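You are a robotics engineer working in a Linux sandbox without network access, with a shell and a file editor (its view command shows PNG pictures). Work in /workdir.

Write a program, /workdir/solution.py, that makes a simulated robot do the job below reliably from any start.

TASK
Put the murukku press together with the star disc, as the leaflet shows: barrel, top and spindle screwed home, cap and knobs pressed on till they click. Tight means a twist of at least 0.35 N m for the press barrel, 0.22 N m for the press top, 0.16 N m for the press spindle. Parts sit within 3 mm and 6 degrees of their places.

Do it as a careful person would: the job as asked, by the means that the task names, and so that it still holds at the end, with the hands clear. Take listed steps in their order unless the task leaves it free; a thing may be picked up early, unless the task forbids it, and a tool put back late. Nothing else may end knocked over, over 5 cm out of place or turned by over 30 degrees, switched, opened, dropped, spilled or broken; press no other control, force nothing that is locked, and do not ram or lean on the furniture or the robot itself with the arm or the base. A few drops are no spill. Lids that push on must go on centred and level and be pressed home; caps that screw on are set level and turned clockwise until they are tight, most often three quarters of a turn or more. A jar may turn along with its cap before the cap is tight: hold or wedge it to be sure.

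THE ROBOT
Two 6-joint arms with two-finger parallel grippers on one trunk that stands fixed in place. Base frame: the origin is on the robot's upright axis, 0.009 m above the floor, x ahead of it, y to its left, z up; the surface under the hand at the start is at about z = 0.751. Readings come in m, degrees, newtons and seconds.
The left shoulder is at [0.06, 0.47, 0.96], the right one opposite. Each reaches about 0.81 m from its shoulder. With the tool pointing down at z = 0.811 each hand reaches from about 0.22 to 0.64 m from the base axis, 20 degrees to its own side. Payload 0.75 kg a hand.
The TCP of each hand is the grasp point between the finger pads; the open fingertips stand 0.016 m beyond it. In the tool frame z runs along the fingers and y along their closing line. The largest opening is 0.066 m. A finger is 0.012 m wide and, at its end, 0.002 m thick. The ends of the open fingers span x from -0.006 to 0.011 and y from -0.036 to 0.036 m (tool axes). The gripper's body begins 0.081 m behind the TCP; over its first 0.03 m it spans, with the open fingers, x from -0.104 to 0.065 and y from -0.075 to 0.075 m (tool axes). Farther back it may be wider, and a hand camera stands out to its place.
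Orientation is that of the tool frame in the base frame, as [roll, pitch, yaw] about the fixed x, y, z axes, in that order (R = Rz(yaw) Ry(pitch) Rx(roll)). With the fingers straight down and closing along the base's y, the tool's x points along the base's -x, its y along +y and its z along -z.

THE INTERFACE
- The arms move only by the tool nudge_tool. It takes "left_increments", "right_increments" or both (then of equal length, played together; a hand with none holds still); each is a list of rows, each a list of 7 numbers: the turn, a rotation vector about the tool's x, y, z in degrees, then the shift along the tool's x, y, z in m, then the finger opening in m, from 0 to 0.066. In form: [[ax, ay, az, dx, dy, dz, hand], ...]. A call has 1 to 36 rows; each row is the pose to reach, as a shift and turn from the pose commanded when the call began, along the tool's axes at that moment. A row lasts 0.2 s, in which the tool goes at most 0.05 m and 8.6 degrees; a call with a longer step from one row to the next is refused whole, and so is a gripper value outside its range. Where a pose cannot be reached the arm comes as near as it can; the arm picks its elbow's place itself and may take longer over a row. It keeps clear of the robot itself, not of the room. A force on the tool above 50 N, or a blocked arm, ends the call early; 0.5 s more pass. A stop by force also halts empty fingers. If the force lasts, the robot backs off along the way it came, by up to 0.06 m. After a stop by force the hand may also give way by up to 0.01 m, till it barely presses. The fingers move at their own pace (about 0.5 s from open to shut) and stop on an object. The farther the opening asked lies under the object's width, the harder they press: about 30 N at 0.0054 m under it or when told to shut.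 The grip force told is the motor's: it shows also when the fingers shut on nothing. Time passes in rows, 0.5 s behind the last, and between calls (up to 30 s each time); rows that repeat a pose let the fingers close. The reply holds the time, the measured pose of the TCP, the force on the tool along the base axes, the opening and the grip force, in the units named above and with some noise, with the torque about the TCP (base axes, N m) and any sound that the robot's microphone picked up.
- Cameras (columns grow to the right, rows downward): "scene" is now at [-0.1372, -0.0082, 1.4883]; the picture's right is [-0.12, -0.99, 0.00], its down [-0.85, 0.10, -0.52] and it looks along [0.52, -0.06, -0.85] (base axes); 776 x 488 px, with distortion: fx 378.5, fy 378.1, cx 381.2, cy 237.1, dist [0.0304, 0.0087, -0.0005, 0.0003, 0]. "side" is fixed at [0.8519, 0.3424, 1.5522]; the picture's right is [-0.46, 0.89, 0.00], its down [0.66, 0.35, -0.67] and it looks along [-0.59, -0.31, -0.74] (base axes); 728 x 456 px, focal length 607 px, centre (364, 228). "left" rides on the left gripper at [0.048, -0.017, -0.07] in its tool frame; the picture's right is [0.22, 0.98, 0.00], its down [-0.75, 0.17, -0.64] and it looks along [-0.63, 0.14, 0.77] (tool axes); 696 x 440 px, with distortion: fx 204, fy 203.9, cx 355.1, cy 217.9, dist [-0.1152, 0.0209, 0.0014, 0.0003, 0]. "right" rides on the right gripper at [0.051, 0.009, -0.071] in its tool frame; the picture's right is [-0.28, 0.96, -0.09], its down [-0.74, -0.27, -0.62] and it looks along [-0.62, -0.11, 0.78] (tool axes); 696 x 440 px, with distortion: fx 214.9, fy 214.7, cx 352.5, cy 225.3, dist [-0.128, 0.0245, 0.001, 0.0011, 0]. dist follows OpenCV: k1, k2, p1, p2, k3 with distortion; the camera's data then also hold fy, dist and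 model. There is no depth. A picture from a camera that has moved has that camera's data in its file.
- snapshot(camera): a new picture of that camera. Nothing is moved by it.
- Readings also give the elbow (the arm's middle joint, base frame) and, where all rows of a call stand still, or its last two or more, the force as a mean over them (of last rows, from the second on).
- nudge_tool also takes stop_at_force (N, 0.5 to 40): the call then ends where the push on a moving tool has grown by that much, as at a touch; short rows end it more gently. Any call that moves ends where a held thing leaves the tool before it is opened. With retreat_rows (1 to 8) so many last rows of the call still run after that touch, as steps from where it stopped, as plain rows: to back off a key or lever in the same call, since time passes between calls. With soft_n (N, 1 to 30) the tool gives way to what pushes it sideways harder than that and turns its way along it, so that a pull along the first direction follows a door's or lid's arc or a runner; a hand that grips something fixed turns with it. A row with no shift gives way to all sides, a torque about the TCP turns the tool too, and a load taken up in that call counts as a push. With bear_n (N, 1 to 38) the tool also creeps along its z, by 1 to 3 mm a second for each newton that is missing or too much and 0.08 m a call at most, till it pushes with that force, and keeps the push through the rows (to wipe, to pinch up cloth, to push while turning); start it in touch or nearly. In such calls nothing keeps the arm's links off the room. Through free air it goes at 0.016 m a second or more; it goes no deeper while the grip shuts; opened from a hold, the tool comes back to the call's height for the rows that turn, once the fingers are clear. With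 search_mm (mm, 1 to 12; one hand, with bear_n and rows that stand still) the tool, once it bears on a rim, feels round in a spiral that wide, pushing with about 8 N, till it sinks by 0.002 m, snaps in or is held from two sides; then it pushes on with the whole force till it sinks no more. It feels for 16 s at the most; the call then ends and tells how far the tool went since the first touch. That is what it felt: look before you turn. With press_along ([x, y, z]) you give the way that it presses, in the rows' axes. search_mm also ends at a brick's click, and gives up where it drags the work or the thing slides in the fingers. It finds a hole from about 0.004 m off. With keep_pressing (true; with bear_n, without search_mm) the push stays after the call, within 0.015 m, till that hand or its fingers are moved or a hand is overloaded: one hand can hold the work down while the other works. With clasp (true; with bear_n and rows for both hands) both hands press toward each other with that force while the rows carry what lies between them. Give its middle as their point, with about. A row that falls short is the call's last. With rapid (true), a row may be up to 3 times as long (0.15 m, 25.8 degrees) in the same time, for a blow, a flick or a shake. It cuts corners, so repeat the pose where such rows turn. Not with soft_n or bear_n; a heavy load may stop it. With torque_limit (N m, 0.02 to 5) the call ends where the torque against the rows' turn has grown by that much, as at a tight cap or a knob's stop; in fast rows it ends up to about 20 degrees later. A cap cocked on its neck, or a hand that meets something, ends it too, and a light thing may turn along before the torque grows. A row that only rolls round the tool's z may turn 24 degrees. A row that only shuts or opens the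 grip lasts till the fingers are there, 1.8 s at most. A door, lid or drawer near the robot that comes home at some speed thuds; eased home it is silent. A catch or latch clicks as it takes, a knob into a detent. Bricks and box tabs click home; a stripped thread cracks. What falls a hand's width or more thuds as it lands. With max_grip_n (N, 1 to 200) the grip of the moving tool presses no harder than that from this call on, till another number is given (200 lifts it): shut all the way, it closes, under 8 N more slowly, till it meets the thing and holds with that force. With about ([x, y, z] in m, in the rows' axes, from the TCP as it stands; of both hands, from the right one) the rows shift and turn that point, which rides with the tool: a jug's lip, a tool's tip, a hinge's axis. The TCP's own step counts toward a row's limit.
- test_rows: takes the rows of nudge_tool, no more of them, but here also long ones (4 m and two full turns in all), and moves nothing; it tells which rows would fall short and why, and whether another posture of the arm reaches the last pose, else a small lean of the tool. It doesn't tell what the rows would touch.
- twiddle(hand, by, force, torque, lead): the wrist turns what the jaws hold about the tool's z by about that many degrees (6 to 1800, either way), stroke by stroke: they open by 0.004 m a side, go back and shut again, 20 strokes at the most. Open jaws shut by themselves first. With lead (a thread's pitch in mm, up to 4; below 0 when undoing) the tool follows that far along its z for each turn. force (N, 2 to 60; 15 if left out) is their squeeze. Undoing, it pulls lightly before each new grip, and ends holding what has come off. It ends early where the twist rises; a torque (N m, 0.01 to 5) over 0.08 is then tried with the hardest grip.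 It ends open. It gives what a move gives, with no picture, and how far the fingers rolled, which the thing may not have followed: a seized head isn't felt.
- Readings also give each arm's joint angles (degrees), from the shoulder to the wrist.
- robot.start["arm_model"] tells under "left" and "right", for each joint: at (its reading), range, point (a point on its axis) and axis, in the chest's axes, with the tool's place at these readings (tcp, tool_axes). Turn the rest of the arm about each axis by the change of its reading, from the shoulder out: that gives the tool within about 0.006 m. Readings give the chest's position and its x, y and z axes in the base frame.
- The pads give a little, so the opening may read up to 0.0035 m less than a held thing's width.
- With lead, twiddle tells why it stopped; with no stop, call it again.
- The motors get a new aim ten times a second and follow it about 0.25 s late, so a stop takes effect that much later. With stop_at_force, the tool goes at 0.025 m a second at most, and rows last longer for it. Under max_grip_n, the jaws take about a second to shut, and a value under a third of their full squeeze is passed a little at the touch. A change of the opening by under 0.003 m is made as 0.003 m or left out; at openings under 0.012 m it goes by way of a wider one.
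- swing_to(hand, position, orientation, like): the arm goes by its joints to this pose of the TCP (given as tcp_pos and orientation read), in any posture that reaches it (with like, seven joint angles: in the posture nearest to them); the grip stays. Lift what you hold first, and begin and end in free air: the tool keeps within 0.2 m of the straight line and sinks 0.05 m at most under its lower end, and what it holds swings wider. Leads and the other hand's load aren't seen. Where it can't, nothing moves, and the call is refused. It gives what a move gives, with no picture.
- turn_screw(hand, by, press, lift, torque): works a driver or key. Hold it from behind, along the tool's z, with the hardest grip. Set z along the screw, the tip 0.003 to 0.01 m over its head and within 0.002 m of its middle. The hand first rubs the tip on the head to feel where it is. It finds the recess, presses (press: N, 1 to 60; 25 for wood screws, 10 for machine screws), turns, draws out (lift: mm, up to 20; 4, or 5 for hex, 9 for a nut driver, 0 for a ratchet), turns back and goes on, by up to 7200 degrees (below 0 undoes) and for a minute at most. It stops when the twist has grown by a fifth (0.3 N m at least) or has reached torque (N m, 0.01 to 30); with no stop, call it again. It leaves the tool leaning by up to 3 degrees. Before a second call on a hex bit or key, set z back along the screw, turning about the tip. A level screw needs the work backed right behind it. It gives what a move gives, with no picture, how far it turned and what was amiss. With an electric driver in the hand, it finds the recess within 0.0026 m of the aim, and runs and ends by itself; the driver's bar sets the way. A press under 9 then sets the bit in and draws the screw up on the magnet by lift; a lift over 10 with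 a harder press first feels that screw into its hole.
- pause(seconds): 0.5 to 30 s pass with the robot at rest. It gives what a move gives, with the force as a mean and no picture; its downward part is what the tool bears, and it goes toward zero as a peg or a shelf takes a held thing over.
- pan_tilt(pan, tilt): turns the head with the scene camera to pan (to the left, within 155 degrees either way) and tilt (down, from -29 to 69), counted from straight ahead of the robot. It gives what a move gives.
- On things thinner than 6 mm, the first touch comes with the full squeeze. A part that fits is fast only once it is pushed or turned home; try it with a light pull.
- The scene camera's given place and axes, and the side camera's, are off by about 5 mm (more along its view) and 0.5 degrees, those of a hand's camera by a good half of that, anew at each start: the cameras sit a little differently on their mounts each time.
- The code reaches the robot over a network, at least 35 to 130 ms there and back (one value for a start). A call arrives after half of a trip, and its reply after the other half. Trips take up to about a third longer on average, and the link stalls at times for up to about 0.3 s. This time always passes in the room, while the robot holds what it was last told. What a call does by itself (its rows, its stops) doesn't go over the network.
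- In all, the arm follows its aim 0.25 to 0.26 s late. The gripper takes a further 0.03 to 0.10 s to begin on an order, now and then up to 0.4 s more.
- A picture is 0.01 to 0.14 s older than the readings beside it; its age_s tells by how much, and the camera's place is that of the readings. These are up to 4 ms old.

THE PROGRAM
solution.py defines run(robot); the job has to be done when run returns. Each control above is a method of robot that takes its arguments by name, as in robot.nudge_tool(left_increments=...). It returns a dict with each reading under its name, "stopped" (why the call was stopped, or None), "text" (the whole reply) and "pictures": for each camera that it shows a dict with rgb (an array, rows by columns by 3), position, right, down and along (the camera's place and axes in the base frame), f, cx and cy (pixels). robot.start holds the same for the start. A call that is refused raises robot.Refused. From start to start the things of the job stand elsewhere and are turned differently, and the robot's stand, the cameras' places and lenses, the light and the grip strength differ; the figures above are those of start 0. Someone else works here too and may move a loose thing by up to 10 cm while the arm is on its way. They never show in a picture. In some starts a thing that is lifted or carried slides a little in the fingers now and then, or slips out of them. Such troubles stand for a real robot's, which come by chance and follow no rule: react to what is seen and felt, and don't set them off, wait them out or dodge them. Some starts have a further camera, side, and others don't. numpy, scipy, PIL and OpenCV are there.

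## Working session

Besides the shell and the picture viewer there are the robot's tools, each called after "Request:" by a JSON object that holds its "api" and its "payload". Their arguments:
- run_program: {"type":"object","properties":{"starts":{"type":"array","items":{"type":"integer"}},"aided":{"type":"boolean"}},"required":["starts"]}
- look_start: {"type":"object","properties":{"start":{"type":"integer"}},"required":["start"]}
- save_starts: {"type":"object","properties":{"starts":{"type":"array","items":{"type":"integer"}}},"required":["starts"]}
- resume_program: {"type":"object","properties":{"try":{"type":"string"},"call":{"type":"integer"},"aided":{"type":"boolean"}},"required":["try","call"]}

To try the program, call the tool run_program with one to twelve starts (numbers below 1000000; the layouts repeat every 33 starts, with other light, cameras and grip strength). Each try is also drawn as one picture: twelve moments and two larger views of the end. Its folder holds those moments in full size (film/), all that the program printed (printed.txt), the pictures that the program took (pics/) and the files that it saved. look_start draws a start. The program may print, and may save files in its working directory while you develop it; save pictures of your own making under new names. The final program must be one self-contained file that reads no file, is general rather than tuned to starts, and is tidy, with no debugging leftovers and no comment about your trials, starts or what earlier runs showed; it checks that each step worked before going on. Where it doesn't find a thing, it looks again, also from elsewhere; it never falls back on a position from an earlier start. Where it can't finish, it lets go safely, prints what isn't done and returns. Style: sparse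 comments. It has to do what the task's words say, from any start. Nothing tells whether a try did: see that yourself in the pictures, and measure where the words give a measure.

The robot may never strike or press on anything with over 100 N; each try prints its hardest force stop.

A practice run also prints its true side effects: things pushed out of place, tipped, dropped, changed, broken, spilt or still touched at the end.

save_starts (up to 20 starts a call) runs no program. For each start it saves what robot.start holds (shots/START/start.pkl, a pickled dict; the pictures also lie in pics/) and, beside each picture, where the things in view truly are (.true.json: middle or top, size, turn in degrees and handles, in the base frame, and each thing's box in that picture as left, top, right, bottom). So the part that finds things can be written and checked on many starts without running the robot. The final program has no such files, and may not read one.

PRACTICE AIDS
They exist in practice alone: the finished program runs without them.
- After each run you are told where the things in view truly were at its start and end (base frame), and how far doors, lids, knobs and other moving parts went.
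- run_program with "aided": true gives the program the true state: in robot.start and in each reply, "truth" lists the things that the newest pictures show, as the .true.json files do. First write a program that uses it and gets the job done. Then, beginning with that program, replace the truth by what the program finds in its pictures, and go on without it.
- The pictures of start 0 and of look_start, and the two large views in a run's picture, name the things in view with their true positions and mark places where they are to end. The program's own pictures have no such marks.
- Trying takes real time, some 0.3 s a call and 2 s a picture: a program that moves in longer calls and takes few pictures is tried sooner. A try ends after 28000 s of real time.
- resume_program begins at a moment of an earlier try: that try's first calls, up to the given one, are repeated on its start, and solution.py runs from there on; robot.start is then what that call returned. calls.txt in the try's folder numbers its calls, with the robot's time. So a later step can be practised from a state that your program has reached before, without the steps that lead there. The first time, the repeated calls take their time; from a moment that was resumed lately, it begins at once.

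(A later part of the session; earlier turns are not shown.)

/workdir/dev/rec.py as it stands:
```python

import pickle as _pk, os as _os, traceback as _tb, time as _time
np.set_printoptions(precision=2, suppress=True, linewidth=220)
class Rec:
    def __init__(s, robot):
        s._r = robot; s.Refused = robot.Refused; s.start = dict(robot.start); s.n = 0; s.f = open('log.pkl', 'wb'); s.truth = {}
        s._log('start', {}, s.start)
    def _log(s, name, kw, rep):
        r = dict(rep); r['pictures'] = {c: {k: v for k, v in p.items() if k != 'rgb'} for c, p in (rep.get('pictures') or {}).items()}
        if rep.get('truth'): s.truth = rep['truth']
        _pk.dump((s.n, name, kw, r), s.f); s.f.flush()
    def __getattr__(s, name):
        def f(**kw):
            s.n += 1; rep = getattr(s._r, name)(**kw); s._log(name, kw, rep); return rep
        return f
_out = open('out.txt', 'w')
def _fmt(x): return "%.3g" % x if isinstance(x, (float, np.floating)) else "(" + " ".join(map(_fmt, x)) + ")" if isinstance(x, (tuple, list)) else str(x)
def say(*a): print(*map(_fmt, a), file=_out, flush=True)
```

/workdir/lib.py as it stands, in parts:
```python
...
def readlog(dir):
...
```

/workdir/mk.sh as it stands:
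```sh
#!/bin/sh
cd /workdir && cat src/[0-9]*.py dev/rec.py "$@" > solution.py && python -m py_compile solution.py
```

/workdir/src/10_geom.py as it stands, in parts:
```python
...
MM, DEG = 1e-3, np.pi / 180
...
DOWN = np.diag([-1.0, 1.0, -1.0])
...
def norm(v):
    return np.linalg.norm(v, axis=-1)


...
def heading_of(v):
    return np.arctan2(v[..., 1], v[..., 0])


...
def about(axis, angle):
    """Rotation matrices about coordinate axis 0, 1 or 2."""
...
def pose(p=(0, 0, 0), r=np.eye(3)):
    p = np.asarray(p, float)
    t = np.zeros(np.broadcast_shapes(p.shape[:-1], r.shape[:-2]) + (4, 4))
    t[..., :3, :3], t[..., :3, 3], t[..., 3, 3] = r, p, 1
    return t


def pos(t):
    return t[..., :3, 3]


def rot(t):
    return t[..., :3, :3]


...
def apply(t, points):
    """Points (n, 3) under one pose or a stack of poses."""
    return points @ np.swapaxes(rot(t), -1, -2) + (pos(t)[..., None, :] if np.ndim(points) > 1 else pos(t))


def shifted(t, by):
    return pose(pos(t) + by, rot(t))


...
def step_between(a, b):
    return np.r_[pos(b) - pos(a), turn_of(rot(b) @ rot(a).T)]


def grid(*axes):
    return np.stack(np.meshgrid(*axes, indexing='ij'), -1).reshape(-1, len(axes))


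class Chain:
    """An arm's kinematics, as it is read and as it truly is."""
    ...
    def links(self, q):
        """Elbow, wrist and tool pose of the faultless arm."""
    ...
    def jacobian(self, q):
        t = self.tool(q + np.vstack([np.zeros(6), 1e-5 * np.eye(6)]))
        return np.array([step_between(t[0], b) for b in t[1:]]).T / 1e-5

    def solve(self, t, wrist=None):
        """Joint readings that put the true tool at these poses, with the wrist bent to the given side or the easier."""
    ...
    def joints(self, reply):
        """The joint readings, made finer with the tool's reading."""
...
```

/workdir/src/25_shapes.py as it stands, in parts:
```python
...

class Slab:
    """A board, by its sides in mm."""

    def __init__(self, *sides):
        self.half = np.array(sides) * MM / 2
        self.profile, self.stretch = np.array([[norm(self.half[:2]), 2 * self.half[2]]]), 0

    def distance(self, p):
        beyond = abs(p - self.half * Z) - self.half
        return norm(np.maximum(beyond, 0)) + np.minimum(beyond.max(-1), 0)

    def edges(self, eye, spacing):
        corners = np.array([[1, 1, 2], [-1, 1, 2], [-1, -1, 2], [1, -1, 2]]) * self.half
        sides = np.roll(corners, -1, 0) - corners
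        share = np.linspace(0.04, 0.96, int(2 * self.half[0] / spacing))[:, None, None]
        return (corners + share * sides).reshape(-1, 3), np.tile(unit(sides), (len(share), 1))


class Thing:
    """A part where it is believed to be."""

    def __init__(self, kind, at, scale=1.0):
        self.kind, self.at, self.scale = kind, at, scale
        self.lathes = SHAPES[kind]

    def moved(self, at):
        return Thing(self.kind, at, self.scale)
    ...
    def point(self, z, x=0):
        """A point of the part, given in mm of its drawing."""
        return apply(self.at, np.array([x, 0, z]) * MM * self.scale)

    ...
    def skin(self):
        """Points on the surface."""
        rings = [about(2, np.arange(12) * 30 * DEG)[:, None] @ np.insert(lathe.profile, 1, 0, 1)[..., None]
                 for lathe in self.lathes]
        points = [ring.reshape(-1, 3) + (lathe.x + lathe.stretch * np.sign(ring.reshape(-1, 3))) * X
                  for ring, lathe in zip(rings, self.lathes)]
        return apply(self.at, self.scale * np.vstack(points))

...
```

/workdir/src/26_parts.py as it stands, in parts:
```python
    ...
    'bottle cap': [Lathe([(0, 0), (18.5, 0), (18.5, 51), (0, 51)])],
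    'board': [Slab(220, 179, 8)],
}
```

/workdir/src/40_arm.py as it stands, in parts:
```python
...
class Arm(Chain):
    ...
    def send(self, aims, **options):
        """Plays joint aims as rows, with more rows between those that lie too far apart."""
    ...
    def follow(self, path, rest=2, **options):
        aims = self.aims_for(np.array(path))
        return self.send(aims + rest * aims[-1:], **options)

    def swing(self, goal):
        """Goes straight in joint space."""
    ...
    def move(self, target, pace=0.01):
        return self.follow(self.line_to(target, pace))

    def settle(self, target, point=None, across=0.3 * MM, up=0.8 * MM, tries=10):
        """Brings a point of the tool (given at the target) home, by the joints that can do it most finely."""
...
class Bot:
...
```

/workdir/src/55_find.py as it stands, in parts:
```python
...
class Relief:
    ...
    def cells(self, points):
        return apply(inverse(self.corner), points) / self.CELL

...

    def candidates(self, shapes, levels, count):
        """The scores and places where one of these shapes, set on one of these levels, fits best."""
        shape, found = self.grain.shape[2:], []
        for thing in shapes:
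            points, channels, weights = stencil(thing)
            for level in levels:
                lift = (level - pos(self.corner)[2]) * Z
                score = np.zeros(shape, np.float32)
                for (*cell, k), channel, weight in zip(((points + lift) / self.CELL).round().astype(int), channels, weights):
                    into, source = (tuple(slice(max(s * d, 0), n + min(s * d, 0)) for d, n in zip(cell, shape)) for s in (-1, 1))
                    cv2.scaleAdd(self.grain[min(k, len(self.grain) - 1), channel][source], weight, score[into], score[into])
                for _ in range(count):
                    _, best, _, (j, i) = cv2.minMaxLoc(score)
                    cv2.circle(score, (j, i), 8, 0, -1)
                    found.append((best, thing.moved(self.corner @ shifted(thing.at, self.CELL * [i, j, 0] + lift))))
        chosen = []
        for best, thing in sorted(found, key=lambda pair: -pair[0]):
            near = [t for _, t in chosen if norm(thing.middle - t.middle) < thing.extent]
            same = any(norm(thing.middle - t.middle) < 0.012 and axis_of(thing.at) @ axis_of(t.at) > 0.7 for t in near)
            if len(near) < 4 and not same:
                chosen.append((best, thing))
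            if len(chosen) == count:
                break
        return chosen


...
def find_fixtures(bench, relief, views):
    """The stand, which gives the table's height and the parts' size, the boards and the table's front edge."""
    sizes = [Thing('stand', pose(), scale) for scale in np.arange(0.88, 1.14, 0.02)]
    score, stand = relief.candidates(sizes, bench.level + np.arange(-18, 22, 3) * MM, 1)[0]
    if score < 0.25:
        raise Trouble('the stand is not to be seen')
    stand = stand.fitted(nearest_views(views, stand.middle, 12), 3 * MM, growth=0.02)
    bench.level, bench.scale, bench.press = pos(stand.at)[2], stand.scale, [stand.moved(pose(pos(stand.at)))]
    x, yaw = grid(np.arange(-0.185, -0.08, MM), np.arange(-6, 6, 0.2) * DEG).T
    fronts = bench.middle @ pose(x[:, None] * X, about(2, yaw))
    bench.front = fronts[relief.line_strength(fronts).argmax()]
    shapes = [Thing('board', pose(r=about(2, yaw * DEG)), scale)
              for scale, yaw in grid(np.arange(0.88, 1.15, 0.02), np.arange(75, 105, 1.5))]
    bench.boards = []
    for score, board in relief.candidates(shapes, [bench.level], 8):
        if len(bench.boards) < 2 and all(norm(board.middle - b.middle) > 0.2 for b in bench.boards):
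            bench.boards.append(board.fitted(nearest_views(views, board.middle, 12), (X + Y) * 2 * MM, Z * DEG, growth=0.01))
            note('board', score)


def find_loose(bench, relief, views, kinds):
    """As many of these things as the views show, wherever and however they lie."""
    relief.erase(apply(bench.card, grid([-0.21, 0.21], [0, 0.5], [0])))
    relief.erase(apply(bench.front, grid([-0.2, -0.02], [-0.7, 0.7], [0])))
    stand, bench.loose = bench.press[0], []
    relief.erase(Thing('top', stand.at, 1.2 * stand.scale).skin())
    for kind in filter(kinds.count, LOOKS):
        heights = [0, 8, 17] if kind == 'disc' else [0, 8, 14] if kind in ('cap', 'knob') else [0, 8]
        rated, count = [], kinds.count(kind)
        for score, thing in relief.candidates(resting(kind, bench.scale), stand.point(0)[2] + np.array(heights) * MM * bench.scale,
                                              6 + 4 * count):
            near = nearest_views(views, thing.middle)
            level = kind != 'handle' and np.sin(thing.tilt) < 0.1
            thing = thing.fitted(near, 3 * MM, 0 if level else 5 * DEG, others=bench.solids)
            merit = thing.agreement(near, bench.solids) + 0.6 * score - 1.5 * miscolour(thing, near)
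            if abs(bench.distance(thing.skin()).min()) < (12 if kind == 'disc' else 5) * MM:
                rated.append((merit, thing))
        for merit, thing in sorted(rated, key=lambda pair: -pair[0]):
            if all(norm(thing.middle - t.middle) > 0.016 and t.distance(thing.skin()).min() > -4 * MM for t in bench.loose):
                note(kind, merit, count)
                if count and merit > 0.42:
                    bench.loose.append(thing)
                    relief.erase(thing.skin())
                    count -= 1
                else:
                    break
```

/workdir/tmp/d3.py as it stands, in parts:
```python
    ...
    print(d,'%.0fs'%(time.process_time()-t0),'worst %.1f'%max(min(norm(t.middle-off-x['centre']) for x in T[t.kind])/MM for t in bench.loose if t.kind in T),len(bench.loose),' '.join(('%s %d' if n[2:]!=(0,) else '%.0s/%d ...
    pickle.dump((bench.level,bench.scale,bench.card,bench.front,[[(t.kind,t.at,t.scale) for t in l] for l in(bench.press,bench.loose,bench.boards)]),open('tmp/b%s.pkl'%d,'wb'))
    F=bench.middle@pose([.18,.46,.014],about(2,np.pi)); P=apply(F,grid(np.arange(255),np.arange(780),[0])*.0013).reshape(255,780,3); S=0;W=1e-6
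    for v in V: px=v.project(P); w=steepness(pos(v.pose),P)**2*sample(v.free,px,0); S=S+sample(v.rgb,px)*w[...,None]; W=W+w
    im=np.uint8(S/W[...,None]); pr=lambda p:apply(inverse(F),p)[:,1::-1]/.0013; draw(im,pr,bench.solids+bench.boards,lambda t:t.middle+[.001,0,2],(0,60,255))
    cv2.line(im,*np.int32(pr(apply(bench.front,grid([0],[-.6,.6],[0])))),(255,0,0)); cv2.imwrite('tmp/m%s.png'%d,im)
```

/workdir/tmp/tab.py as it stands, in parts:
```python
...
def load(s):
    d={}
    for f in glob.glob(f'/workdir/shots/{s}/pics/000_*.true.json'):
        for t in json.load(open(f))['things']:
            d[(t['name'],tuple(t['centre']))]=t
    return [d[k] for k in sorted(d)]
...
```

```bash
cd /workdir && python - <<'E'
import re
p='src/55_find.py'; s=open(p).read()
s=s.replace('''    def candidates(self, shapes, levels, count):''','''    def boards(self, level, between):
        """The clearest rectangle at this level on each side of a point."""
        _, split, k = self.cells(np.r_[between[:2], level]).round().astype(int)
        best = {}
        for yaw in np.arange(-25, 25.1, 1) * DEG:
            pairs = []
            for heading, sides in ((yaw, np.arange(162, 199, 3)), (yaw + 90 * DEG, np.arange(202, 244, 3))):
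                across, along = about(2, heading)[:2, :2].T
                line = cv2.line(np.zeros((101, 101), np.float32), *np.int32(50.5 + np.outer([50, -50], along[::-1])), 1)
                edge = np.sin(2 * heading) * self.grain[k, 1] - np.cos(2 * heading) * self.grain[k, 0]
                edge = np.minimum(cv2.filter2D(edge, -1, line / line.sum()), 0.35)
                steps = np.outer(sides * MM / 2 / self.CELL[0], across).round().astype(int)
                pairs.append((sides, np.array([np.roll(edge, d, (0, 1)) + np.roll(edge, -d, (0, 1)) for d in steps])))
            total = sum(strength.max(0) for _, strength in pairs)
            for side in (1, -1):
                aside = side * (np.arange(total.shape[1]) - split) * self.CELL[1]
                _, score, _, (j, i) = cv2.minMaxLoc(total * ((aside > 0.16) & (aside < 0.3)))
                if side not in best or score > best[side][0]:
                    at = self.corner @ pose(self.CELL * [i, j, k] - 8 * MM * Z, about(2, yaw))
                    best[side] = score, Slab(at, [sides[strength[:, i, j].argmax()] for sides, strength in pairs] + [8])
        return [board for _, board in best.values()]

    def candidates(self, shapes, levels, count):''')
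a=s.index("    shapes = [Thing('board'"); b=s.index("\n\ndef find_loose")
s=s[:a]+"    bench.boards = relief.boards(bench.level + 8 * MM, stand.middle)\n"+s[b:]
s=s.replace('''            if abs(bench.distance(thing.skin()).min()) < (12 if kind == 'disc' else 5) * MM:
                rated.append((merit, thing))
''','''            afloat = abs(bench.distance(thing.skin(), bench.loose).min()) - (11 if kind == 'disc' else 4) * MM
            rated.append((merit - np.clip(afloat / (30 * MM), 0, 0.15), thing))
''')
open(p,'w').write(s)
p='src/25_shapes.py'; s=open(p).read()
a=s.index("class Slab:"); b=s.index("class Thing:")
s=s[:a]+'''class Slab:
    """A board, by the pose of its underside and its sides in mm."""

    def __init__(self, at, sides):
        self.at, self.half = at, np.array(sides) * MM / 2
        self.middle, self.extent = apply(at, self.half * Z), norm(self.half)

    def distance(self, points):
        beyond = abs((points - self.middle) @ rot(self.at)) - self.half
        return norm(np.maximum(beyond, 0)) + np.minimum(beyond.max(-1), 0)


'''+s[b:]
open(p,'w').write(s)
p='src/26_parts.py'; s=open(p).read(); s=s.replace("    'board': [Slab(220, 179, 8)],\n",""); open(p,'w').write(s)
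p='src/55_find.py'; s=open(p).read()
s=s.replace("at = self.corner @ pose(self.CELL * [i, j, k] - 8 * MM * Z, about(2, yaw))","at = self.corner @ pose(self.CELL * [i, j, 0] + (foot - pos(self.corner)) * Z, about(2, yaw))")
s=s.replace('''    def boards(self, level, between):
        """The clearest rectangle at this level on each side of a point."""
        _, split, k = self.cells(np.r_[between[:2], level]).round().astype(int)''','''    def boards(self, foot):
        """The clearest board on each side of the stand's foot."""
        _, split, k = self.cells(foot + 8 * MM * Z).round().astype(int)''').replace("relief.boards(bench.level + 8 * MM, stand.middle)","relief.boards(pos(stand.at))")
open(p,'w').write(s)
p='tmp/d3.py'; s=open(p).read()
s=s.replace("for l in(bench.press,bench.loose,bench.boards)])","for l in(bench.press,bench.loose)],[(b.at,b.half*2/MM) for b in bench.boards])").replace("bench.solids+bench.boards,","bench.solids,")
s=s.replace("    cv2.line(im,","    for b in bench.boards: cv2.polylines(im,[np.int32(pr(apply(b.at,np.array([[1,1,2],[-1,1,2],[-1,-1,2],[1,-1,2]])*b.half)))],True,(0,60,255))\n    print('   ',[((b.middle-off-T[k][0]['centre'])[:2]/MM,(2*b.half[1::-1]-T[k][0]['size'][:2])/MM) for b,k in zip(bench.boards,('tray','board'))])\n    cv2.line(im,")
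open(p,'w').write(s)
E
(./py tmp/d3.py 1 3 4 5 6 > tmp/o1 2>&1 & ./py tmp/d3.py 7 11 12 15 17 > tmp/o2 2>&1; wait); cat tmp/o1 tmp/o2 | sed 's/array//g'
```

```text
1 21s worst 3.6 13 dis 121 dis 121 dis 100 /54 top 83 /34 pis 99 /28 bar 64 /39 hol 96 /38 bot 61 /32 han 76 /36 cap 101 /3 kno 68 kno 54 /35 spi 62 /-15 star [0.16 2.55 0.45]
    [(([0.  , 0.35]), ([2., 1.])), (([-3.83, -0.  ]), ([-3.,  5.]))]
3 18s worst 5.2 13 dis 125 dis 123 dis 109 /56 top 88 /35 pis 100 /28 bar 65 /33 hol 98 /22 bot 81 /34 han 79 /38 cap 105 /44 kno 86 kno 83 /40 spi 61 /23 star [0.13 5.28 0.61]
    [(([ 1.94, -1.84]), ([0., 0.])), (([-3.26,  1.42]), ([1., 4.]))]
4 20s worst 30.4 13 dis 128 dis 122 dis 112 /52 top 81 /31 pis 63 /29 bar 64 /40 hol 100 /34 bot 76 /25 han 83 /24 cap 117 /-5 kno 92 kno 73 /39 spi 72 /9 star [0.14 4.62 0.87]
    [(([-0.38,  1.92]), ([1., 0.])), (([-1.01, -1.37]), ([ 0., -5.]))]
5 20s worst 1.4 13 dis 115 dis 101 dis 86 /59 top 83 /26 pis 99 /7 bar 43 /21 hol 105 /23 bot 81 /33 han 63 /4 cap 108 /3 kno 90 kno 58 /40 spi 61 /27 star [0.08 2.07 0.98]
    [(([-0.7 , -1.66]), ([0., 1.])), (([ 0.05, -1.92]), ([ 1., -1.]))]
6 21s worst 2.9 13 dis 135 dis 128 dis 81 /55 top 90 /37 pis 94 /35 bar 80 /25 hol 97 /27 bot 76 /34 han 72 /29 cap 113 /46 kno 88 kno 86 /39 spi 62 /23 star [0.17 8.04 2.41]
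    [(([ 2.3 , -0.34]), ([0., 5.])), (([-0.79, -0.48]), ([-2., -2.]))]
7 21s worst 2.4 13 dis 128 dis 119 dis 117 /57 top 80 /37 pis 93 /36 bar 60 /2 hol 104 /30 bot 93 /36 han 78 /27 cap 111 /30 kno 74 kno 74 /33 spi 66 /9 star [0.16 4.15 0.69]
    [(([ 0.3 , -1.21]), ([ 0., -3.])), (([-2.07, -0.34]), ([ 0., -2.]))]
11 18s worst 3.5 13 dis 120 dis 117 dis 64 /51 top 76 /26 pis 99 /26 bar 54 /30 hol 96 /23 bot 57 /27 han 73 /32 cap 93 /35 kno 82 kno 61 /38 spi 78 /21 star [9.38 0.18 0.83]
    [(([-0.72, -1.37]), ([-1., -2.])), (([0.36, 4.85]), ([-12.,   1.]))]
12 20s worst 4.9 13 dis 126 dis 125 dis 125 /52 top 83 /42 pis 100 /14 bar 65 /33 hol 101 /28 bot 67 /33 han 67 /27 cap 72 /51 kno 83 kno 70 /31 spi 72 star [0.98 0.12 6.71]
    [(([-0.06,  0.42]), ([ 0., -2.])), (([-0.38, -2.46]), ([ 3., -2.]))]
15 21s worst 3.6 13 dis 132 dis 132 dis 102 /63 top 95 /37 pis 102 /23 bar 84 /5 hol 101 /27 bot 72 /35 han 61 /6 cap 99 /43 kno 81 kno 76 /33 spi 71 /13 star [0.08 5.42 0.85]
    [(([ 5.76, -1.42]), ([ 4., 16.])), (([-2.24,  0.56]), ([5., 0.]))]
17 21s worst 3.7 13 dis 129 dis 125 dis 111 /56 top 90 /27 pis 94 /23 bar 61 /10 hol 102 /26 bot 73 /36 han 83 /33 cap 109 /19 kno 81 kno 58 /37 spi 54 /12 star [3.07 0.13 1.13]
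    [(([-1.57, -1.87]), ([2., 1.])), (([ 1.39, -1.71]), ([ 2., -2.]))]
```

```bash
cd /workdir && cat dev/e4.py dev/e5.py dev/e6.py dev/e7.py | cut -c1-260; ls tmp/*.py | tr '\n' ' '; cat > tmp/t1.py <<'E'
from lib import *
L=readlog('runs/024_start2')
for l in L:
    if 'snap' in l[3].get('text','') and l[1]!='snapshot': print({k:v for k,v in l[3].items() if k not in('truth','pictures','text')}); print(l[3]['text'][-200:]); break
E
./py tmp/t1.py
```

```text
def run(robot):
    robot, bot, bench = aided(robot); stand = first(bench, 'stand')
    disc = first(bench, 'disc'); arm, g1, g2 = choose(bot, bench, disc, pose(stand.point(82)))
    held = put(bench, arm, pick(bench, arm, disc, g1), stand, 76, g2, 0); leave(bench, arm, held); mark(bot, bench, 'disc')
    barrel = first(bench, 'barrel'); arm, g1, g2 = choose(bot, bench, barrel, pose(stand.point(76)), 35, [arm])
    held = put(bench, arm, pick(bench, arm, barrel, g1), stand, 76, g2, 15); barrel = leave(bench, arm, held); mark(bot, bench, 'barrel')
def run(robot):
    robot, bot, bench = aided(robot); stand = first(bench, 'stand'); barrel = first(bench, 'barrel'); arm, hel = bot.arms
    lean, hi = 30, -15
    arm.follow(arm.solve(at_spin(barrel, lean, np.linspace(30, hi, 12)), 1)); arm.plans = arm.solve(at_spin(barrel, lean, np.linspace(hi, -100, 5)), 1)
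    t = at_spin(barrel, lean, hi)[0]; arm.settle(t, across=MM, up=2 * MM, tries=3)
    hold_down(bench, hel, stand)
    tr(bot, 'barrel', 'stand'); arm.grip(0); say('grip', arm.opening, bot.reply['left_gripper_force'])
    s = arm.follow(arm.solve(pose(pos(barrel.at), about(2, -np.arange(2, 70, 2) * DEG)) @ pose(-pos(barrel.at)) @ arm.at, 1), torque_limit=.12); say(s, step_between(t, arm.at) / U, force(arm)); tr(bot, 'barrel', 'stand')
    a0, q0, t0 = arm.aim, arm.q, arm.at
    for k in range(1, 14):
        T = pose(pos(barrel.at), about(2, -2 * k * DEG)) @ pose(-pos(barrel.at)) @ t0
        arm.send([a0 - q0 + arm.solve(T, 1) + arm.bending(q0, np.r_[0, 0, 0, 0, 0, -min(.1 * k, .5)])] * 4)
        extra(bot); say(k, step_between(t0, arm.at) / U, force(arm)); tr(bot, 'barrel', 'stand')
    bot.call('snapshot', camera='side'); arm.grip(.061); say(step_between(t0, arm.at) / U, force(arm)); tr(bot, 'barrel', 'stand'); arm.move(shifted(arm.at, .05 * Z)); hel.follow([hel.q]); hel.move(shifted(hel.at, .02 * Z)); arm.plans = []; go(bench, hel, hel.
    barrel.at = pose(stand.point(67.1)); mark(bot, bench, 'tight')
def run(robot):
    robot, bot, bench = aided(robot); stand = first(bench, 'stand'); barrel = first(bench, 'barrel')
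    for t in (stand, barrel): t.at = shifted(t.at, np.array([-11, -6, 0]) * MM)
    bench.things = [t for t in bench.things if not (t.kind == 'disc' and norm((t.middle - stand.middle)[:2]) < .04)]
    p = first(bench, 'piston'); arm, g1, g2 = choose(bot, bench, p, pose(barrel.point(75)), 5, [bot.arms[0]])
    held = put(bench, arm, pick(bench, arm, p, g1), barrel, 75, g2, 57); p = leave(bench, arm, held); p.at = barrel.at; mark(bot, bench, 'piston')
    top = first(bench, 'top'); arm, g1, g2 = choose(bot, bench, top, pose(barrel.point(75)), 20, [arm])
    held = put(bench, arm, pick(bench, arm, top, g1), barrel, 75, g2, 18); top = leave(bench, arm, held); mark(bot, bench, 'top')
def run(robot):
    robot, bot, bench = aided(robot); barrel = first(bench, 'barrel'); top = first(bench, 'top'); top.at = pose(barrel.point(69.5)); arm = bot.arms[0]
    screw(bench, arm, top, 20, .002, 10, 10); tighten(arm, top, 3); top.at = pose(barrel.point(62.7)); arm.look(); go(bench, arm, arm.tool(arm.park)); mark(bot, bench, 'top2')
    sp = first(bench, 'spindle'); arm, g1, g2 = choose(bot, bench, sp, pose(top.point(32)), 30)
    held = put(bench, arm, pick(bench, arm, sp, g1), top, 32, g2, 20); sp = leave(bench, arm, held); mark(bot, bench, 'spindle')
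tmp/d1.py tmp/d2.py tmp/d3.py tmp/d4.py tmp/d5.py tmp/d6.py tmp/d7.py tmp/f1.py tmp/f2.py tmp/fit.py tmp/fr.py tmp/g1.py tmp/g2.py tmp/g3.py tmp/g4.py tmp/g5.py tmp/g6.py tmp/g7.py tmp/g8.py tmp/ld6.py tmp/mkinit.py tmp/shape.py tmp/shape2.py tmp/t1.py tmp/t2.py tmp/t3.py tmp/t4.py tmp/t5.py tmp/t6.py tmp/t6b.py tmp/t7.py tmp/t8.py tmp/tab.py {'stopped': None, 'clock': 959.3, 'left_tcp_pos': [0.2924, 0.4983, 1.0812], 'left_orientation': [-179.4, -1.4, -179.5], 'left_wrist_force': [6.8, 0.9, 4.0], 'left_mean force': [6.34, 0.11, 4.43], 'left_wrist_torque': [0.01, 0.26, 0.0], 'left_opening': 0.0656, 'left_gripper_force': 0.1, 'left_joint angles': [-7.4, -22.5, 0.0, 108.5, 0.5, 95.5, -6.9], 'left_elbow': [0.0009, 0.4618, 1.2601], 'right_tcp_pos': [0.4216, 0.0178, 0.994], 'right_orientation': [177.4, 27.7, -120.5], 'right_wrist_force': [11.3, 14.3, 19.9], 'right_mean force': [10.59, 13.24, 18.19], 'right_wrist_torque': [0.14, -0.08, -0.02], 'right_opening': 0.0164, 'right_gripper_force': 32.7, 'right_joint angles': [51.4, 33.8, 0.0, 57.2, 7.2, 62.1, -10.7], 'right_elbow': [0.1951, -0.3009, 1.176], "right joints allow a turn about the tool's z of": [180.0, -160.0], 'chest position': [0.0001, 0.0004, 0.96], 'chest axes': [[1.0, 0.0, 0.0], [0.0, 1.0, -0.0002], [0.0, 0.0002, 1.0]], 'head pan, tilt': [-1.5, 50.5], 'heard': 'snap'}
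low a turn about the tool's z of: [180.0, -160.0]
chest position: [0.0001, 0.0004, 0.96]
chest axes: [[1.0, 0.0, 0.0], [0.0, 1.0, -0.0002], [0.0, 0.0002, 1.0]]
head pan, tilt: [-1.5, 50.5]
heard: snap
```

```bash
cd /workdir && cat > dev/f1.py <<'E'
def choose_moves(arm, target, across=.3*MM, up=.8*MM):
    weigh = np.eye(6) / np.array([across, across, up, 0.7 * DEG, 0.7 * DEG, 1.0 * DEG])[:, None]
    choices = grid(*[[0, 1]] * 6)[1:]; miss = weigh @ step_between(arm.at, target); effect = weigh @ arm.jacobian(arm.q)
    moves = np.linalg.pinv(effect * choices[:, None]) @ miss
    scatter = choices * (0.025 * DEG + 0.1 * abs(np.sign(moves) - arm.going) * arm.FRICTION[0])
    return moves[np.argmin(norm(moves @ effect.T - miss) ** 2 + norm(scatter * norm(effect.T)) ** 2)]
def lag(arm, q, going):
    elbow, wrist, tool = arm.links(q + np.vstack([np.zeros(6), 1e-5 * np.eye(6)])); h = (0.29 * elbow + 0.467 * wrist + 0.243 * pos(tool))[..., 2]; load = (h[1:] - h[0]) / 1e-5
    return arm.SAG * load + going * (arm.FRICTION[0] + arm.FRICTION[1] * abs(load))
def run(robot):
    robot = Rec(robot); bot = Bot(robot); R = []
    for a in bot.arms: a.swing(a.parked)
    arm = bot.arms[1]
    for p, lean, yaw in (([.45, -.05, 1.0], 30, 0), ([.47, -.02, .98], 60, 30), ([.42, -.1, .95], 10, -40)):
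        t0 = pose(p, about(2, heading_of(p - arm.shoulder) + yaw * DEG) @ about(1, -lean * DEG) @ DOWN)
        for var in 'ABCDEABCDE':
            arm.swing(arm.solve(shifted(t0, .02 * Z), 1)); arm.move(t0); arm.settle(t0, tries=3)
            for k in range(1, 9):
                t = shifted(t0, -.002 * k * Z); goal = arm.solve(t, 1)
                if var == 'A': arm.follow([arm.q + choose_moves(arm, t)], 1)
                if var == 'B':
                    m = choose_moves(arm, t); g = np.clip(arm.going + m / (.02 * DEG), -1, 1); aim = arm.aim + m + lag(arm, arm.q, g) - lag(arm, arm.q, arm.going); arm.going = g; arm.send([aim] * 2)
                if var == 'C':
                    arm.going = np.clip(arm.going + (goal - arm.solve(shifted(t, .002 * Z), 1)) / (.02 * DEG), -1, 1); arm.send([goal + lag(arm, goal, arm.going)] * 2)
                if var == 'D':
                    arm.send([goal + arm.bias + lag(arm, goal, g) for g in np.repeat(np.linspace(1.5, .4, 8) * np.tile([1, -1], 4), 2)] + [goal + arm.bias + lag(arm, goal, 0)]); arm.bias += .7 * (goal - arm.q)
                if var == 'E':
                    goal = arm.q + choose_moves(arm, t); arm.follow([goal], 1); arm.bias += .4 * (goal - arm.q)
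                R.append((lean, var, k, step_between(t, arm.at), arm.q, arm.aim, goal))
    _pk.dump(R, open('R.pkl', 'wb'))
    for var in 'ABCDE':
        for lean in (30, 60, 10):
            e = np.array([r[3] for r in R if r[1] == var and r[0] == lean and r[2] > 2]); say(var, lean, 'lat rms %.2f max %.2f z %.2f+-%.2f tilt %.2f' % (np.sqrt((e[:, :2] ** 2).sum(1).mean()) / MM, norm(e[:, :2]).max() / MM, e[:, 2].mean() / MM, e[:, 2].std() / MM, norm(e[:, 3:5]).mean() / DEG))
E
./mk.sh dev/f1.py
```

```text
(no output)
```

Request:
{"api": "run_program", "payload": {"starts": [2,5]}}

```text
start 2: the program ran to its end; ended at 525 s after 371 calls; force stops 0; side effects: none; picture: runs/027_start2/film.png
truly, at the start (base frame, m): press stand middle [0.43, 0.033, 0.804], turned -79.0 degrees; star disc middle [0.346, 0.22, 0.786], turned -72.0 degrees; press piston middle [0.436, 0.278, 0.811], turned 55.0 degrees; cross handle middle [0.559, -0.28, 0.786], turned -8.0 degrees; press barrel middle [0.373, 0.413, 0.793], turned 32.0 degrees; press top middle [0.445, 0.168, 0.791], turned -19.0 degrees; press spindle middle [0.437, -0.359, 0.776], turned 157.0 degrees; spindle cap middle [0.344, -0.042, 0.772], turned 151.0 degrees; wooden knob middle [0.33, 0.07, 0.778], turned 172.0 degrees; wooden knob middle [0.561, -0.172, 0.786], turned -122.0 degrees; pinhole disc middle [0.334, 0.288, 0.786], turned -80.0 degrees; disc board middle [0.393, 0.225, 0.776], turned -80.0 degrees; ribbon disc middle [0.359, 0.145, 0.786], turned -80.0 degrees; murukku leaflet middle [0.607, 0.163, 0.899], turned -81.0 degrees; spindle board middle [0.483, -0.198, 0.785], turned -92.0 degrees
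truly, at the end (base frame, m): press stand middle [0.43, 0.033, 0.804], turned -79.0 degrees; star disc middle [0.346, 0.22, 0.786], turned -72.0 degrees; press piston middle [0.436, 0.278, 0.811], turned 55.0 degrees; cross handle middle [0.559, -0.28, 0.786], turned -8.0 degrees; press barrel middle [0.373, 0.413, 0.793], turned 32.0 degrees; press top middle [0.445, 0.168, 0.791], turned -19.0 degrees; press spindle middle [0.437, -0.359, 0.776], turned 157.0 degrees; spindle cap middle [0.344, -0.042, 0.772], turned 151.0 degrees; wooden knob middle [0.33, 0.07, 0.778], turned 172.0 degrees; wooden knob middle [0.561, -0.172, 0.786], turned -122.0 degrees; spindle board middle [0.483, -0.198, 0.785], turned -92.0 degrees; ribbon disc middle [0.359, 0.145, 0.786], turned -80.0 degrees; murukku leaflet middle [0.607, 0.163, 0.899], turned -81.0 degrees; press lever middle [0.396, 0.69, 0.834], turned to -0.0 degrees (shut 0.0, open 140.0); press plate middle [0.361, 0.685, 0.8], turned to -0.0 degrees (shut 0.0, open 112.0); puri press middle [0.36, 0.686, 0.8], turned -83.0 degrees
truly, parts that move: press lever turns from 0 (shut) to 140 (open) degrees: -0 at the start, -0 to -0 on the way, -0 at the end; press plate turns from 0 (shut) to 112 (open) degrees: -0 at the start, -0 to -0 on the way, -0 at the end

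start 5: the program ran to its end; ended at 565 s after 388 calls; force stops 0; side effects: none; picture: runs/027_start5/film.png
truly, at the start (base frame, m): press stand middle [0.455, -0.081, 0.803], turned -90.0 degrees; star disc middle [0.38, 0.109, 0.786], turned 83.0 degrees; press piston middle [0.475, 0.105, 0.809], turned 77.0 degrees; cross handle middle [0.626, -0.399, 0.778], turned 94.0 degrees; press barrel middle [0.488, 0.269, 0.792], turned 28.0 degrees; press top middle [0.464, 0.042, 0.79], turned 127.0 degrees; press spindle middle [0.358, -0.117, 0.776], turned -152.0 degrees; spindle cap middle [0.354, -0.046, 0.773], turned -21.0 degrees; wooden knob middle [0.39, -0.277, 0.78], turned -136.0 degrees; wooden knob middle [0.507, -0.192, 0.778], turned 112.0 degrees; pinhole disc middle [0.364, 0.182, 0.786], turned -82.0 degrees; ribbon disc middle [0.386, 0.036, 0.786], turned -82.0 degrees; disc board middle [0.423, 0.116, 0.776], turned -82.0 degrees; spindle board middle [0.487, -0.323, 0.785], turned -86.0 degrees; murukku leaflet middle [0.632, 0.047, 0.9], turned -82.0 degrees
truly, at the end (base frame, m): press stand middle [0.455, -0.081, 0.803], turned -90.0 degrees; star disc middle [0.38, 0.109, 0.786], turned 83.0 degrees; press piston middle [0.475, 0.105, 0.809], turned 77.0 degrees; cross handle middle [0.626, -0.399, 0.778], turned 94.0 degrees; press barrel middle [0.488, 0.269, 0.792], turned 28.0 degrees; press top middle [0.464, 0.042, 0.79], turned 127.0 degrees; press spindle middle [0.358, -0.117, 0.776], turned -152.0 degrees; spindle cap middle [0.354, -0.046, 0.773], turned -21.0 degrees; wooden knob middle [0.39, -0.277, 0.78], turned -136.0 degrees; wooden knob middle [0.507, -0.192, 0.778], turned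 112.0 degrees; ribbon disc middle [0.386, 0.036, 0.786], turned -82.0 degrees; murukku leaflet middle [0.632, 0.047, 0.9], turned -82.0 degrees; disc board middle [0.423, 0.116, 0.776], turned -82.0 degrees; spindle board middle [0.487, -0.323, 0.785], turned -86.0 degrees; press lever middle [0.403, 0.603, 0.835], turned to -0.0 degrees (shut 0.0, open 140.0); press plate middle [0.387, 0.572, 0.8], turned to -0.0 degrees (shut 0.0, open 112.0)
truly, parts that move: press lever turns from 0 (shut) to 140 (open) degrees: -0 at the start, -0 to -0 on the way, -0 at the end; press plate turns from 0 (shut) to 112 (open) degrees: -0 at the start, -0 to -0 on the way, -0 at the end
```

```bash
cd /workdir && paste runs/027_start*/out.txt
```

```text
A 30 lat rms 0.76 max 1.07 z 1.11+-0.83 tilt 0.25	A 30 lat rms 1.00 max 1.74 z 0.93+-1.64 tilt 0.15
A 60 lat rms 0.60 max 0.84 z 0.32+-0.32 tilt 0.18	A 60 lat rms 0.46 max 0.78 z -0.73+-0.44 tilt 0.26
A 10 lat rms 0.83 max 1.53 z 0.49+-1.29 tilt 0.40	A 10 lat rms 0.80 max 1.17 z -0.40+-0.52 tilt 0.58
B 30 lat rms 0.73 max 1.36 z 0.17+-1.20 tilt 0.26	B 30 lat rms 0.53 max 0.81 z -0.19+-1.13 tilt 0.75
B 60 lat rms 0.75 max 1.44 z -0.20+-1.37 tilt 0.37	B 60 lat rms 0.81 max 2.09 z -0.49+-1.63 tilt 0.45
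B 10 lat rms 0.73 max 1.78 z 0.06+-0.73 tilt 0.24	B 10 lat rms 0.83 max 1.78 z -0.74+-1.20 tilt 0.71
C 30 lat rms 0.94 max 1.09 z 0.18+-0.54 tilt 0.12	C 30 lat rms 1.05 max 1.39 z -0.24+-0.62 tilt 0.29
C 60 lat rms 0.43 max 0.72 z 0.66+-0.45 tilt 0.14	C 60 lat rms 2.28 max 3.23 z 0.23+-0.82 tilt 0.19
C 10 lat rms 0.61 max 1.04 z -0.02+-0.41 tilt 0.28	C 10 lat rms 0.68 max 1.53 z -0.42+-0.68 tilt 0.12
D 30 lat rms 1.02 max 1.49 z -0.25+-1.33 tilt 0.19	D 30 lat rms 1.56 max 2.46 z -0.25+-2.67 tilt 0.30
D 60 lat rms 0.94 max 1.72 z -0.12+-1.32 tilt 0.22	D 60 lat rms 1.52 max 2.20 z 0.83+-2.48 tilt 0.26
D 10 lat rms 0.96 max 1.65 z -0.36+-1.78 tilt 0.24	D 10 lat rms 1.83 max 3.56 z 0.09+-2.81 tilt 0.37
E 30 lat rms 0.54 max 0.96 z -0.07+-1.31 tilt 0.36	E 30 lat rms 0.55 max 0.81 z -0.08+-1.71 tilt 0.73
E 60 lat rms 0.53 max 0.90 z 0.04+-0.65 tilt 0.30	E 60 lat rms 0.74 max 1.34 z -0.73+-1.24 tilt 0.54
E 10 lat rms 0.60 max 1.01 z -0.44+-0.75 tilt 0.46	E 10 lat rms 0.51 max 1.09 z 0.46+-0.99 tilt 0.65
```

```bash
cd /workdir && cat > tmp/t1.py <<'E'
from lib import *
R=pickle.load(open('runs/027_start5/R.pkl','rb'))
for var,n in (('C',0),('B',0),('E',0)):
    r=[x for x in R if x[1]==var and x[0]==30][8*n:8*n+8]; print(var)
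    for a,b in zip(r,r[1:]): print('daim',(b[5]-a[5])/DEG,'dq',(b[4]-a[4])/DEG,'err',b[3][:3]/MM)
E
./py tmp/t1.py
```

```text
C
daim [ 0.    0.06  0.3  -0.   -0.35  0.  ] dq [-0.01 -0.    0.31 -0.   -0.36 -0.  ] err [ 0.81 -1.09  0.1 ]
daim [ 0.    0.06  0.29 -0.   -0.35  0.  ] dq [ 0.02  0.02  0.31  0.   -0.31  0.01] err [ 0.51 -1.09  0.31]
daim [ 0.    0.06  0.29 -0.   -0.35 -0.  ] dq [-0.01  0.06  0.41 -0.   -0.48 -0.  ] err [ 0.52 -1.19 -0.3 ]
daim [ 0.    0.06  0.28 -0.   -0.35 -0.  ] dq [ 0.    0.05  0.23  0.   -0.27 -0.  ] err [ 0.49 -1.21  0.11]
daim [ 0.    0.07  0.28 -0.   -0.35  0.  ] dq [-0.01  0.33  0.06 -0.   -0.16 -0.  ] err [ 0.82 -0.98 -1.39]
daim [ 0.    0.07  0.28 -0.   -0.35  0.  ] dq [-0.01  0.02  0.19 -0.   -0.41 -0.  ] err [ 1.21 -0.68 -0.19]
daim [ 0.    0.07  0.27 -0.   -0.35 -0.  ] dq [ 0.01  0.06  0.22  0.   -0.34  0.  ] err [ 1.28 -0.52  0.31]
B
daim [ 0.    0.    0.49 -0.38 -0.52  0.52] dq [-0.06 -0.02  0.16 -0.04 -0.33  0.17] err [0.42 0.41 2.21]
daim [ 0.   -0.    0.79  0.   -0.77 -0.41] dq [ 0.02  0.    0.73 -0.28 -0.56  0.01] err [ 0.13 -0.78  0.11]
daim [ 0.    0.    0.49  0.35 -0.76 -0.11] dq [-0.01  0.    0.45 -0.   -0.71 -0.01] err [ 0.51 -0.6   0.2 ]
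daim [ 0.   -0.    0.46  0.29 -0.59 -0.17] dq [ 0.02 -0.03  1.12  0.23 -1.4   0.01] err [-0.19 -0.21 -2.79]
daim [ 0.   -0.04  0.    0.   -0.08 -0.11] dq [-0.02 -0.11  0.09  0.19 -0.09 -0.49] err [-0.5  -0.11 -0.2 ]
daim [ 0.    3.2  -2.34 -0.27  2.47  0.58] dq [-0.01  1.09 -1.79 -0.08  2.31  0.36] err [ 0.1   0.11 -0.8 ]
daim [ 0.    0.1   0.    0.    0.06 -0.36] dq [ 0.    0.01  0.   -0.   -0.   -0.  ] err [0.1  0.11 1.11]
E
daim [-0.   -0.    0.5  -0.06 -0.57  0.11] dq [ 0.01  0.    0.53 -0.39 -0.44  0.6 ] err [ 0.19 -0.6   0.21]
daim [ 0.01  0.    0.45  0.17 -0.59 -0.33] dq [ 0.   -0.    0.42  0.44 -0.73 -0.56] err [-0.29  0.71  0.62]
daim [ 0.   -0.    0.46 -0.23 -0.53  0.4 ] dq [ 0.   -0.04  0.32 -0.12 -0.27  0.09] err [-0.38  0.22  1.31]
daim [ 0.   -0.02  0.59 -0.07 -0.76  0.12] dq [ 0.01  0.02  0.36 -0.32 -0.42  0.48] err [ 0.11 -0.39  1.31]
daim [ 0.    0.01  0.51  0.15 -0.68 -0.31] dq [ 0.01  0.    0.54 -0.07 -0.76 -0.06] err [ 0.32 -0.29  0.91]
daim [ 0.01  0.    0.5   0.04 -0.64 -0.01] dq [ 0.   -0.    0.7   0.37 -1.1  -0.31] err [-0.08  0.81  0.01]
daim [ 0.   -0.    0.4  -0.23 -0.44  0.38] dq [ 0.01  0.02  0.46 -0.39 -0.52  0.66] err [ 0.4  -0.   -0.49]
```

```bash
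cd /workdir && cat > tmp/t1.py <<'E'
from lib import *
L=readlog('runs/027_start5'); ch=Chain(L[0][3],'right')
R=pickle.load(open('runs/027_start5/R.pkl','rb'))
for var,lean,n in (('E',30,0),('E',60,0),('B',10,0)):
    r=[x for x in R if x[1]==var and x[0]==lean][8*n:8*n+8]; print(var,r[0][4]/DEG)
    for j in (0,3,5):
        print(j,'aim',(np.array([x[5][j] for x in r])-r[0][4][j])/DEG,' q',(np.array([x[4][j] for x in r])-r[0][4][j])/DEG)
    q0=r[0][4]; k=min((i for i,l in enumerate(L) if 'right_joint angles' in l[3]),key=lambda i:abs(ch.joints(L[i][3])-q0).sum())
    if lean==30:
        for l in L[k:k+8]: print(l[3]['right_joint angles'],l[3]['right_tcp_pos'],l[3]['right_orientation'],l[3]['clock'])
E
./py tmp/t1.py
```

```text
E [47.16 23.73 73.78 -0.02 52.23 -0.11]
0 aim [0.08 0.08 0.09 0.09 0.09 0.1  0.1  0.11]  q [0.   0.01 0.02 0.02 0.03 0.04 0.04 0.05]
3 aim [-0.22 -0.28 -0.1  -0.34 -0.41 -0.26 -0.22 -0.44]  q [ 0.   -0.39  0.04 -0.07 -0.39 -0.46 -0.09 -0.48]
5 aim [0.43 0.54 0.21 0.61 0.73 0.42 0.41 0.78]  q [0.   0.6  0.04 0.13 0.61 0.55 0.24 0.89]
[47.2, 23.7, 0.0, 73.7, 0.0, 52.2, -0.1] [0.4499, -0.0495, 0.9991] [-179.9, 30.3, -132.7] 91.0
[47.2, 23.7, 0.0, 74.3, -0.4, 51.8, 0.5] [0.4502, -0.0506, 0.9962] [-179.8, 30.2, -133.1] 92.1
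[47.2, 23.7, 0.0, 74.7, 0.0, 51.1, -0.1] [0.4497, -0.0493, 0.9946] [-180.0, 30.6, -132.8] 93.1
[47.2, 23.7, 0.0, 75.0, -0.1, 50.8, 0.0] [0.4496, -0.0498, 0.9933] [-179.9, 30.6, -132.8] 94.1
[47.2, 23.7, 0.0, 75.4, -0.4, 50.4, 0.5] [0.4501, -0.0504, 0.9913] [-179.8, 30.6, -133.1] 95.1
[47.2, 23.7, 0.0, 75.9, -0.5, 49.6, 0.4] [0.4503, -0.0503, 0.9889] [-179.7, 30.8, -133.0] 96.2
[47.2, 23.7, 0.0, 76.6, -0.1, 48.5, 0.1] [0.4499, -0.0492, 0.986] [-179.9, 31.2, -132.9] 97.2
[47.2, 23.7, 0.0, 77.1, -0.5, 48.0, 0.8] [0.4504, -0.05, 0.9835] [-179.9, 31.2, -133.3] 98.2
E [ 36.97  27.51  86.1   71.33  36.22 -90.19]
0 aim [0.27 0.47 0.43 0.48 0.55 0.55 0.54 0.54]  q [0.   0.21 0.28 0.41 0.4  0.39 0.39 0.39]
3 aim [-0.15 -0.01  1.39  0.73  0.65  0.41  1.7   3.02]  q [ 0.   -0.63  1.2   0.68  0.58  0.35  0.35  2.1 ]
5 aim [ 0.34  0.21 -1.26 -0.71 -0.63 -0.48 -1.76 -3.12]  q [ 0.    0.59 -1.42 -0.92 -0.9  -0.82 -0.81 -2.7 ]
B [48.34 28.1  71.62 -6.93 72.92 43.92]
0 aim [-0.08 -0.08 -0.08 -0.08 -0.08 -0.08 -0.08 -0.08]  q [ 0.   -0.03 -0.01 -0.02 -0.01 -0.01 -0.04 -0.01]
3 aim [-0.1  -0.32  0.24  0.4  -0.23 -0.33 -0.01  0.2 ]  q [ 0.   -0.41 -0.24  0.42 -0.05 -0.29 -0.28  0.04]
5 aim [0.08 0.63 0.09 0.04 0.67 0.22 0.19 0.13]  q [ 0.    0.56  0.4  -0.    0.62  0.51  0.49  0.33]
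```

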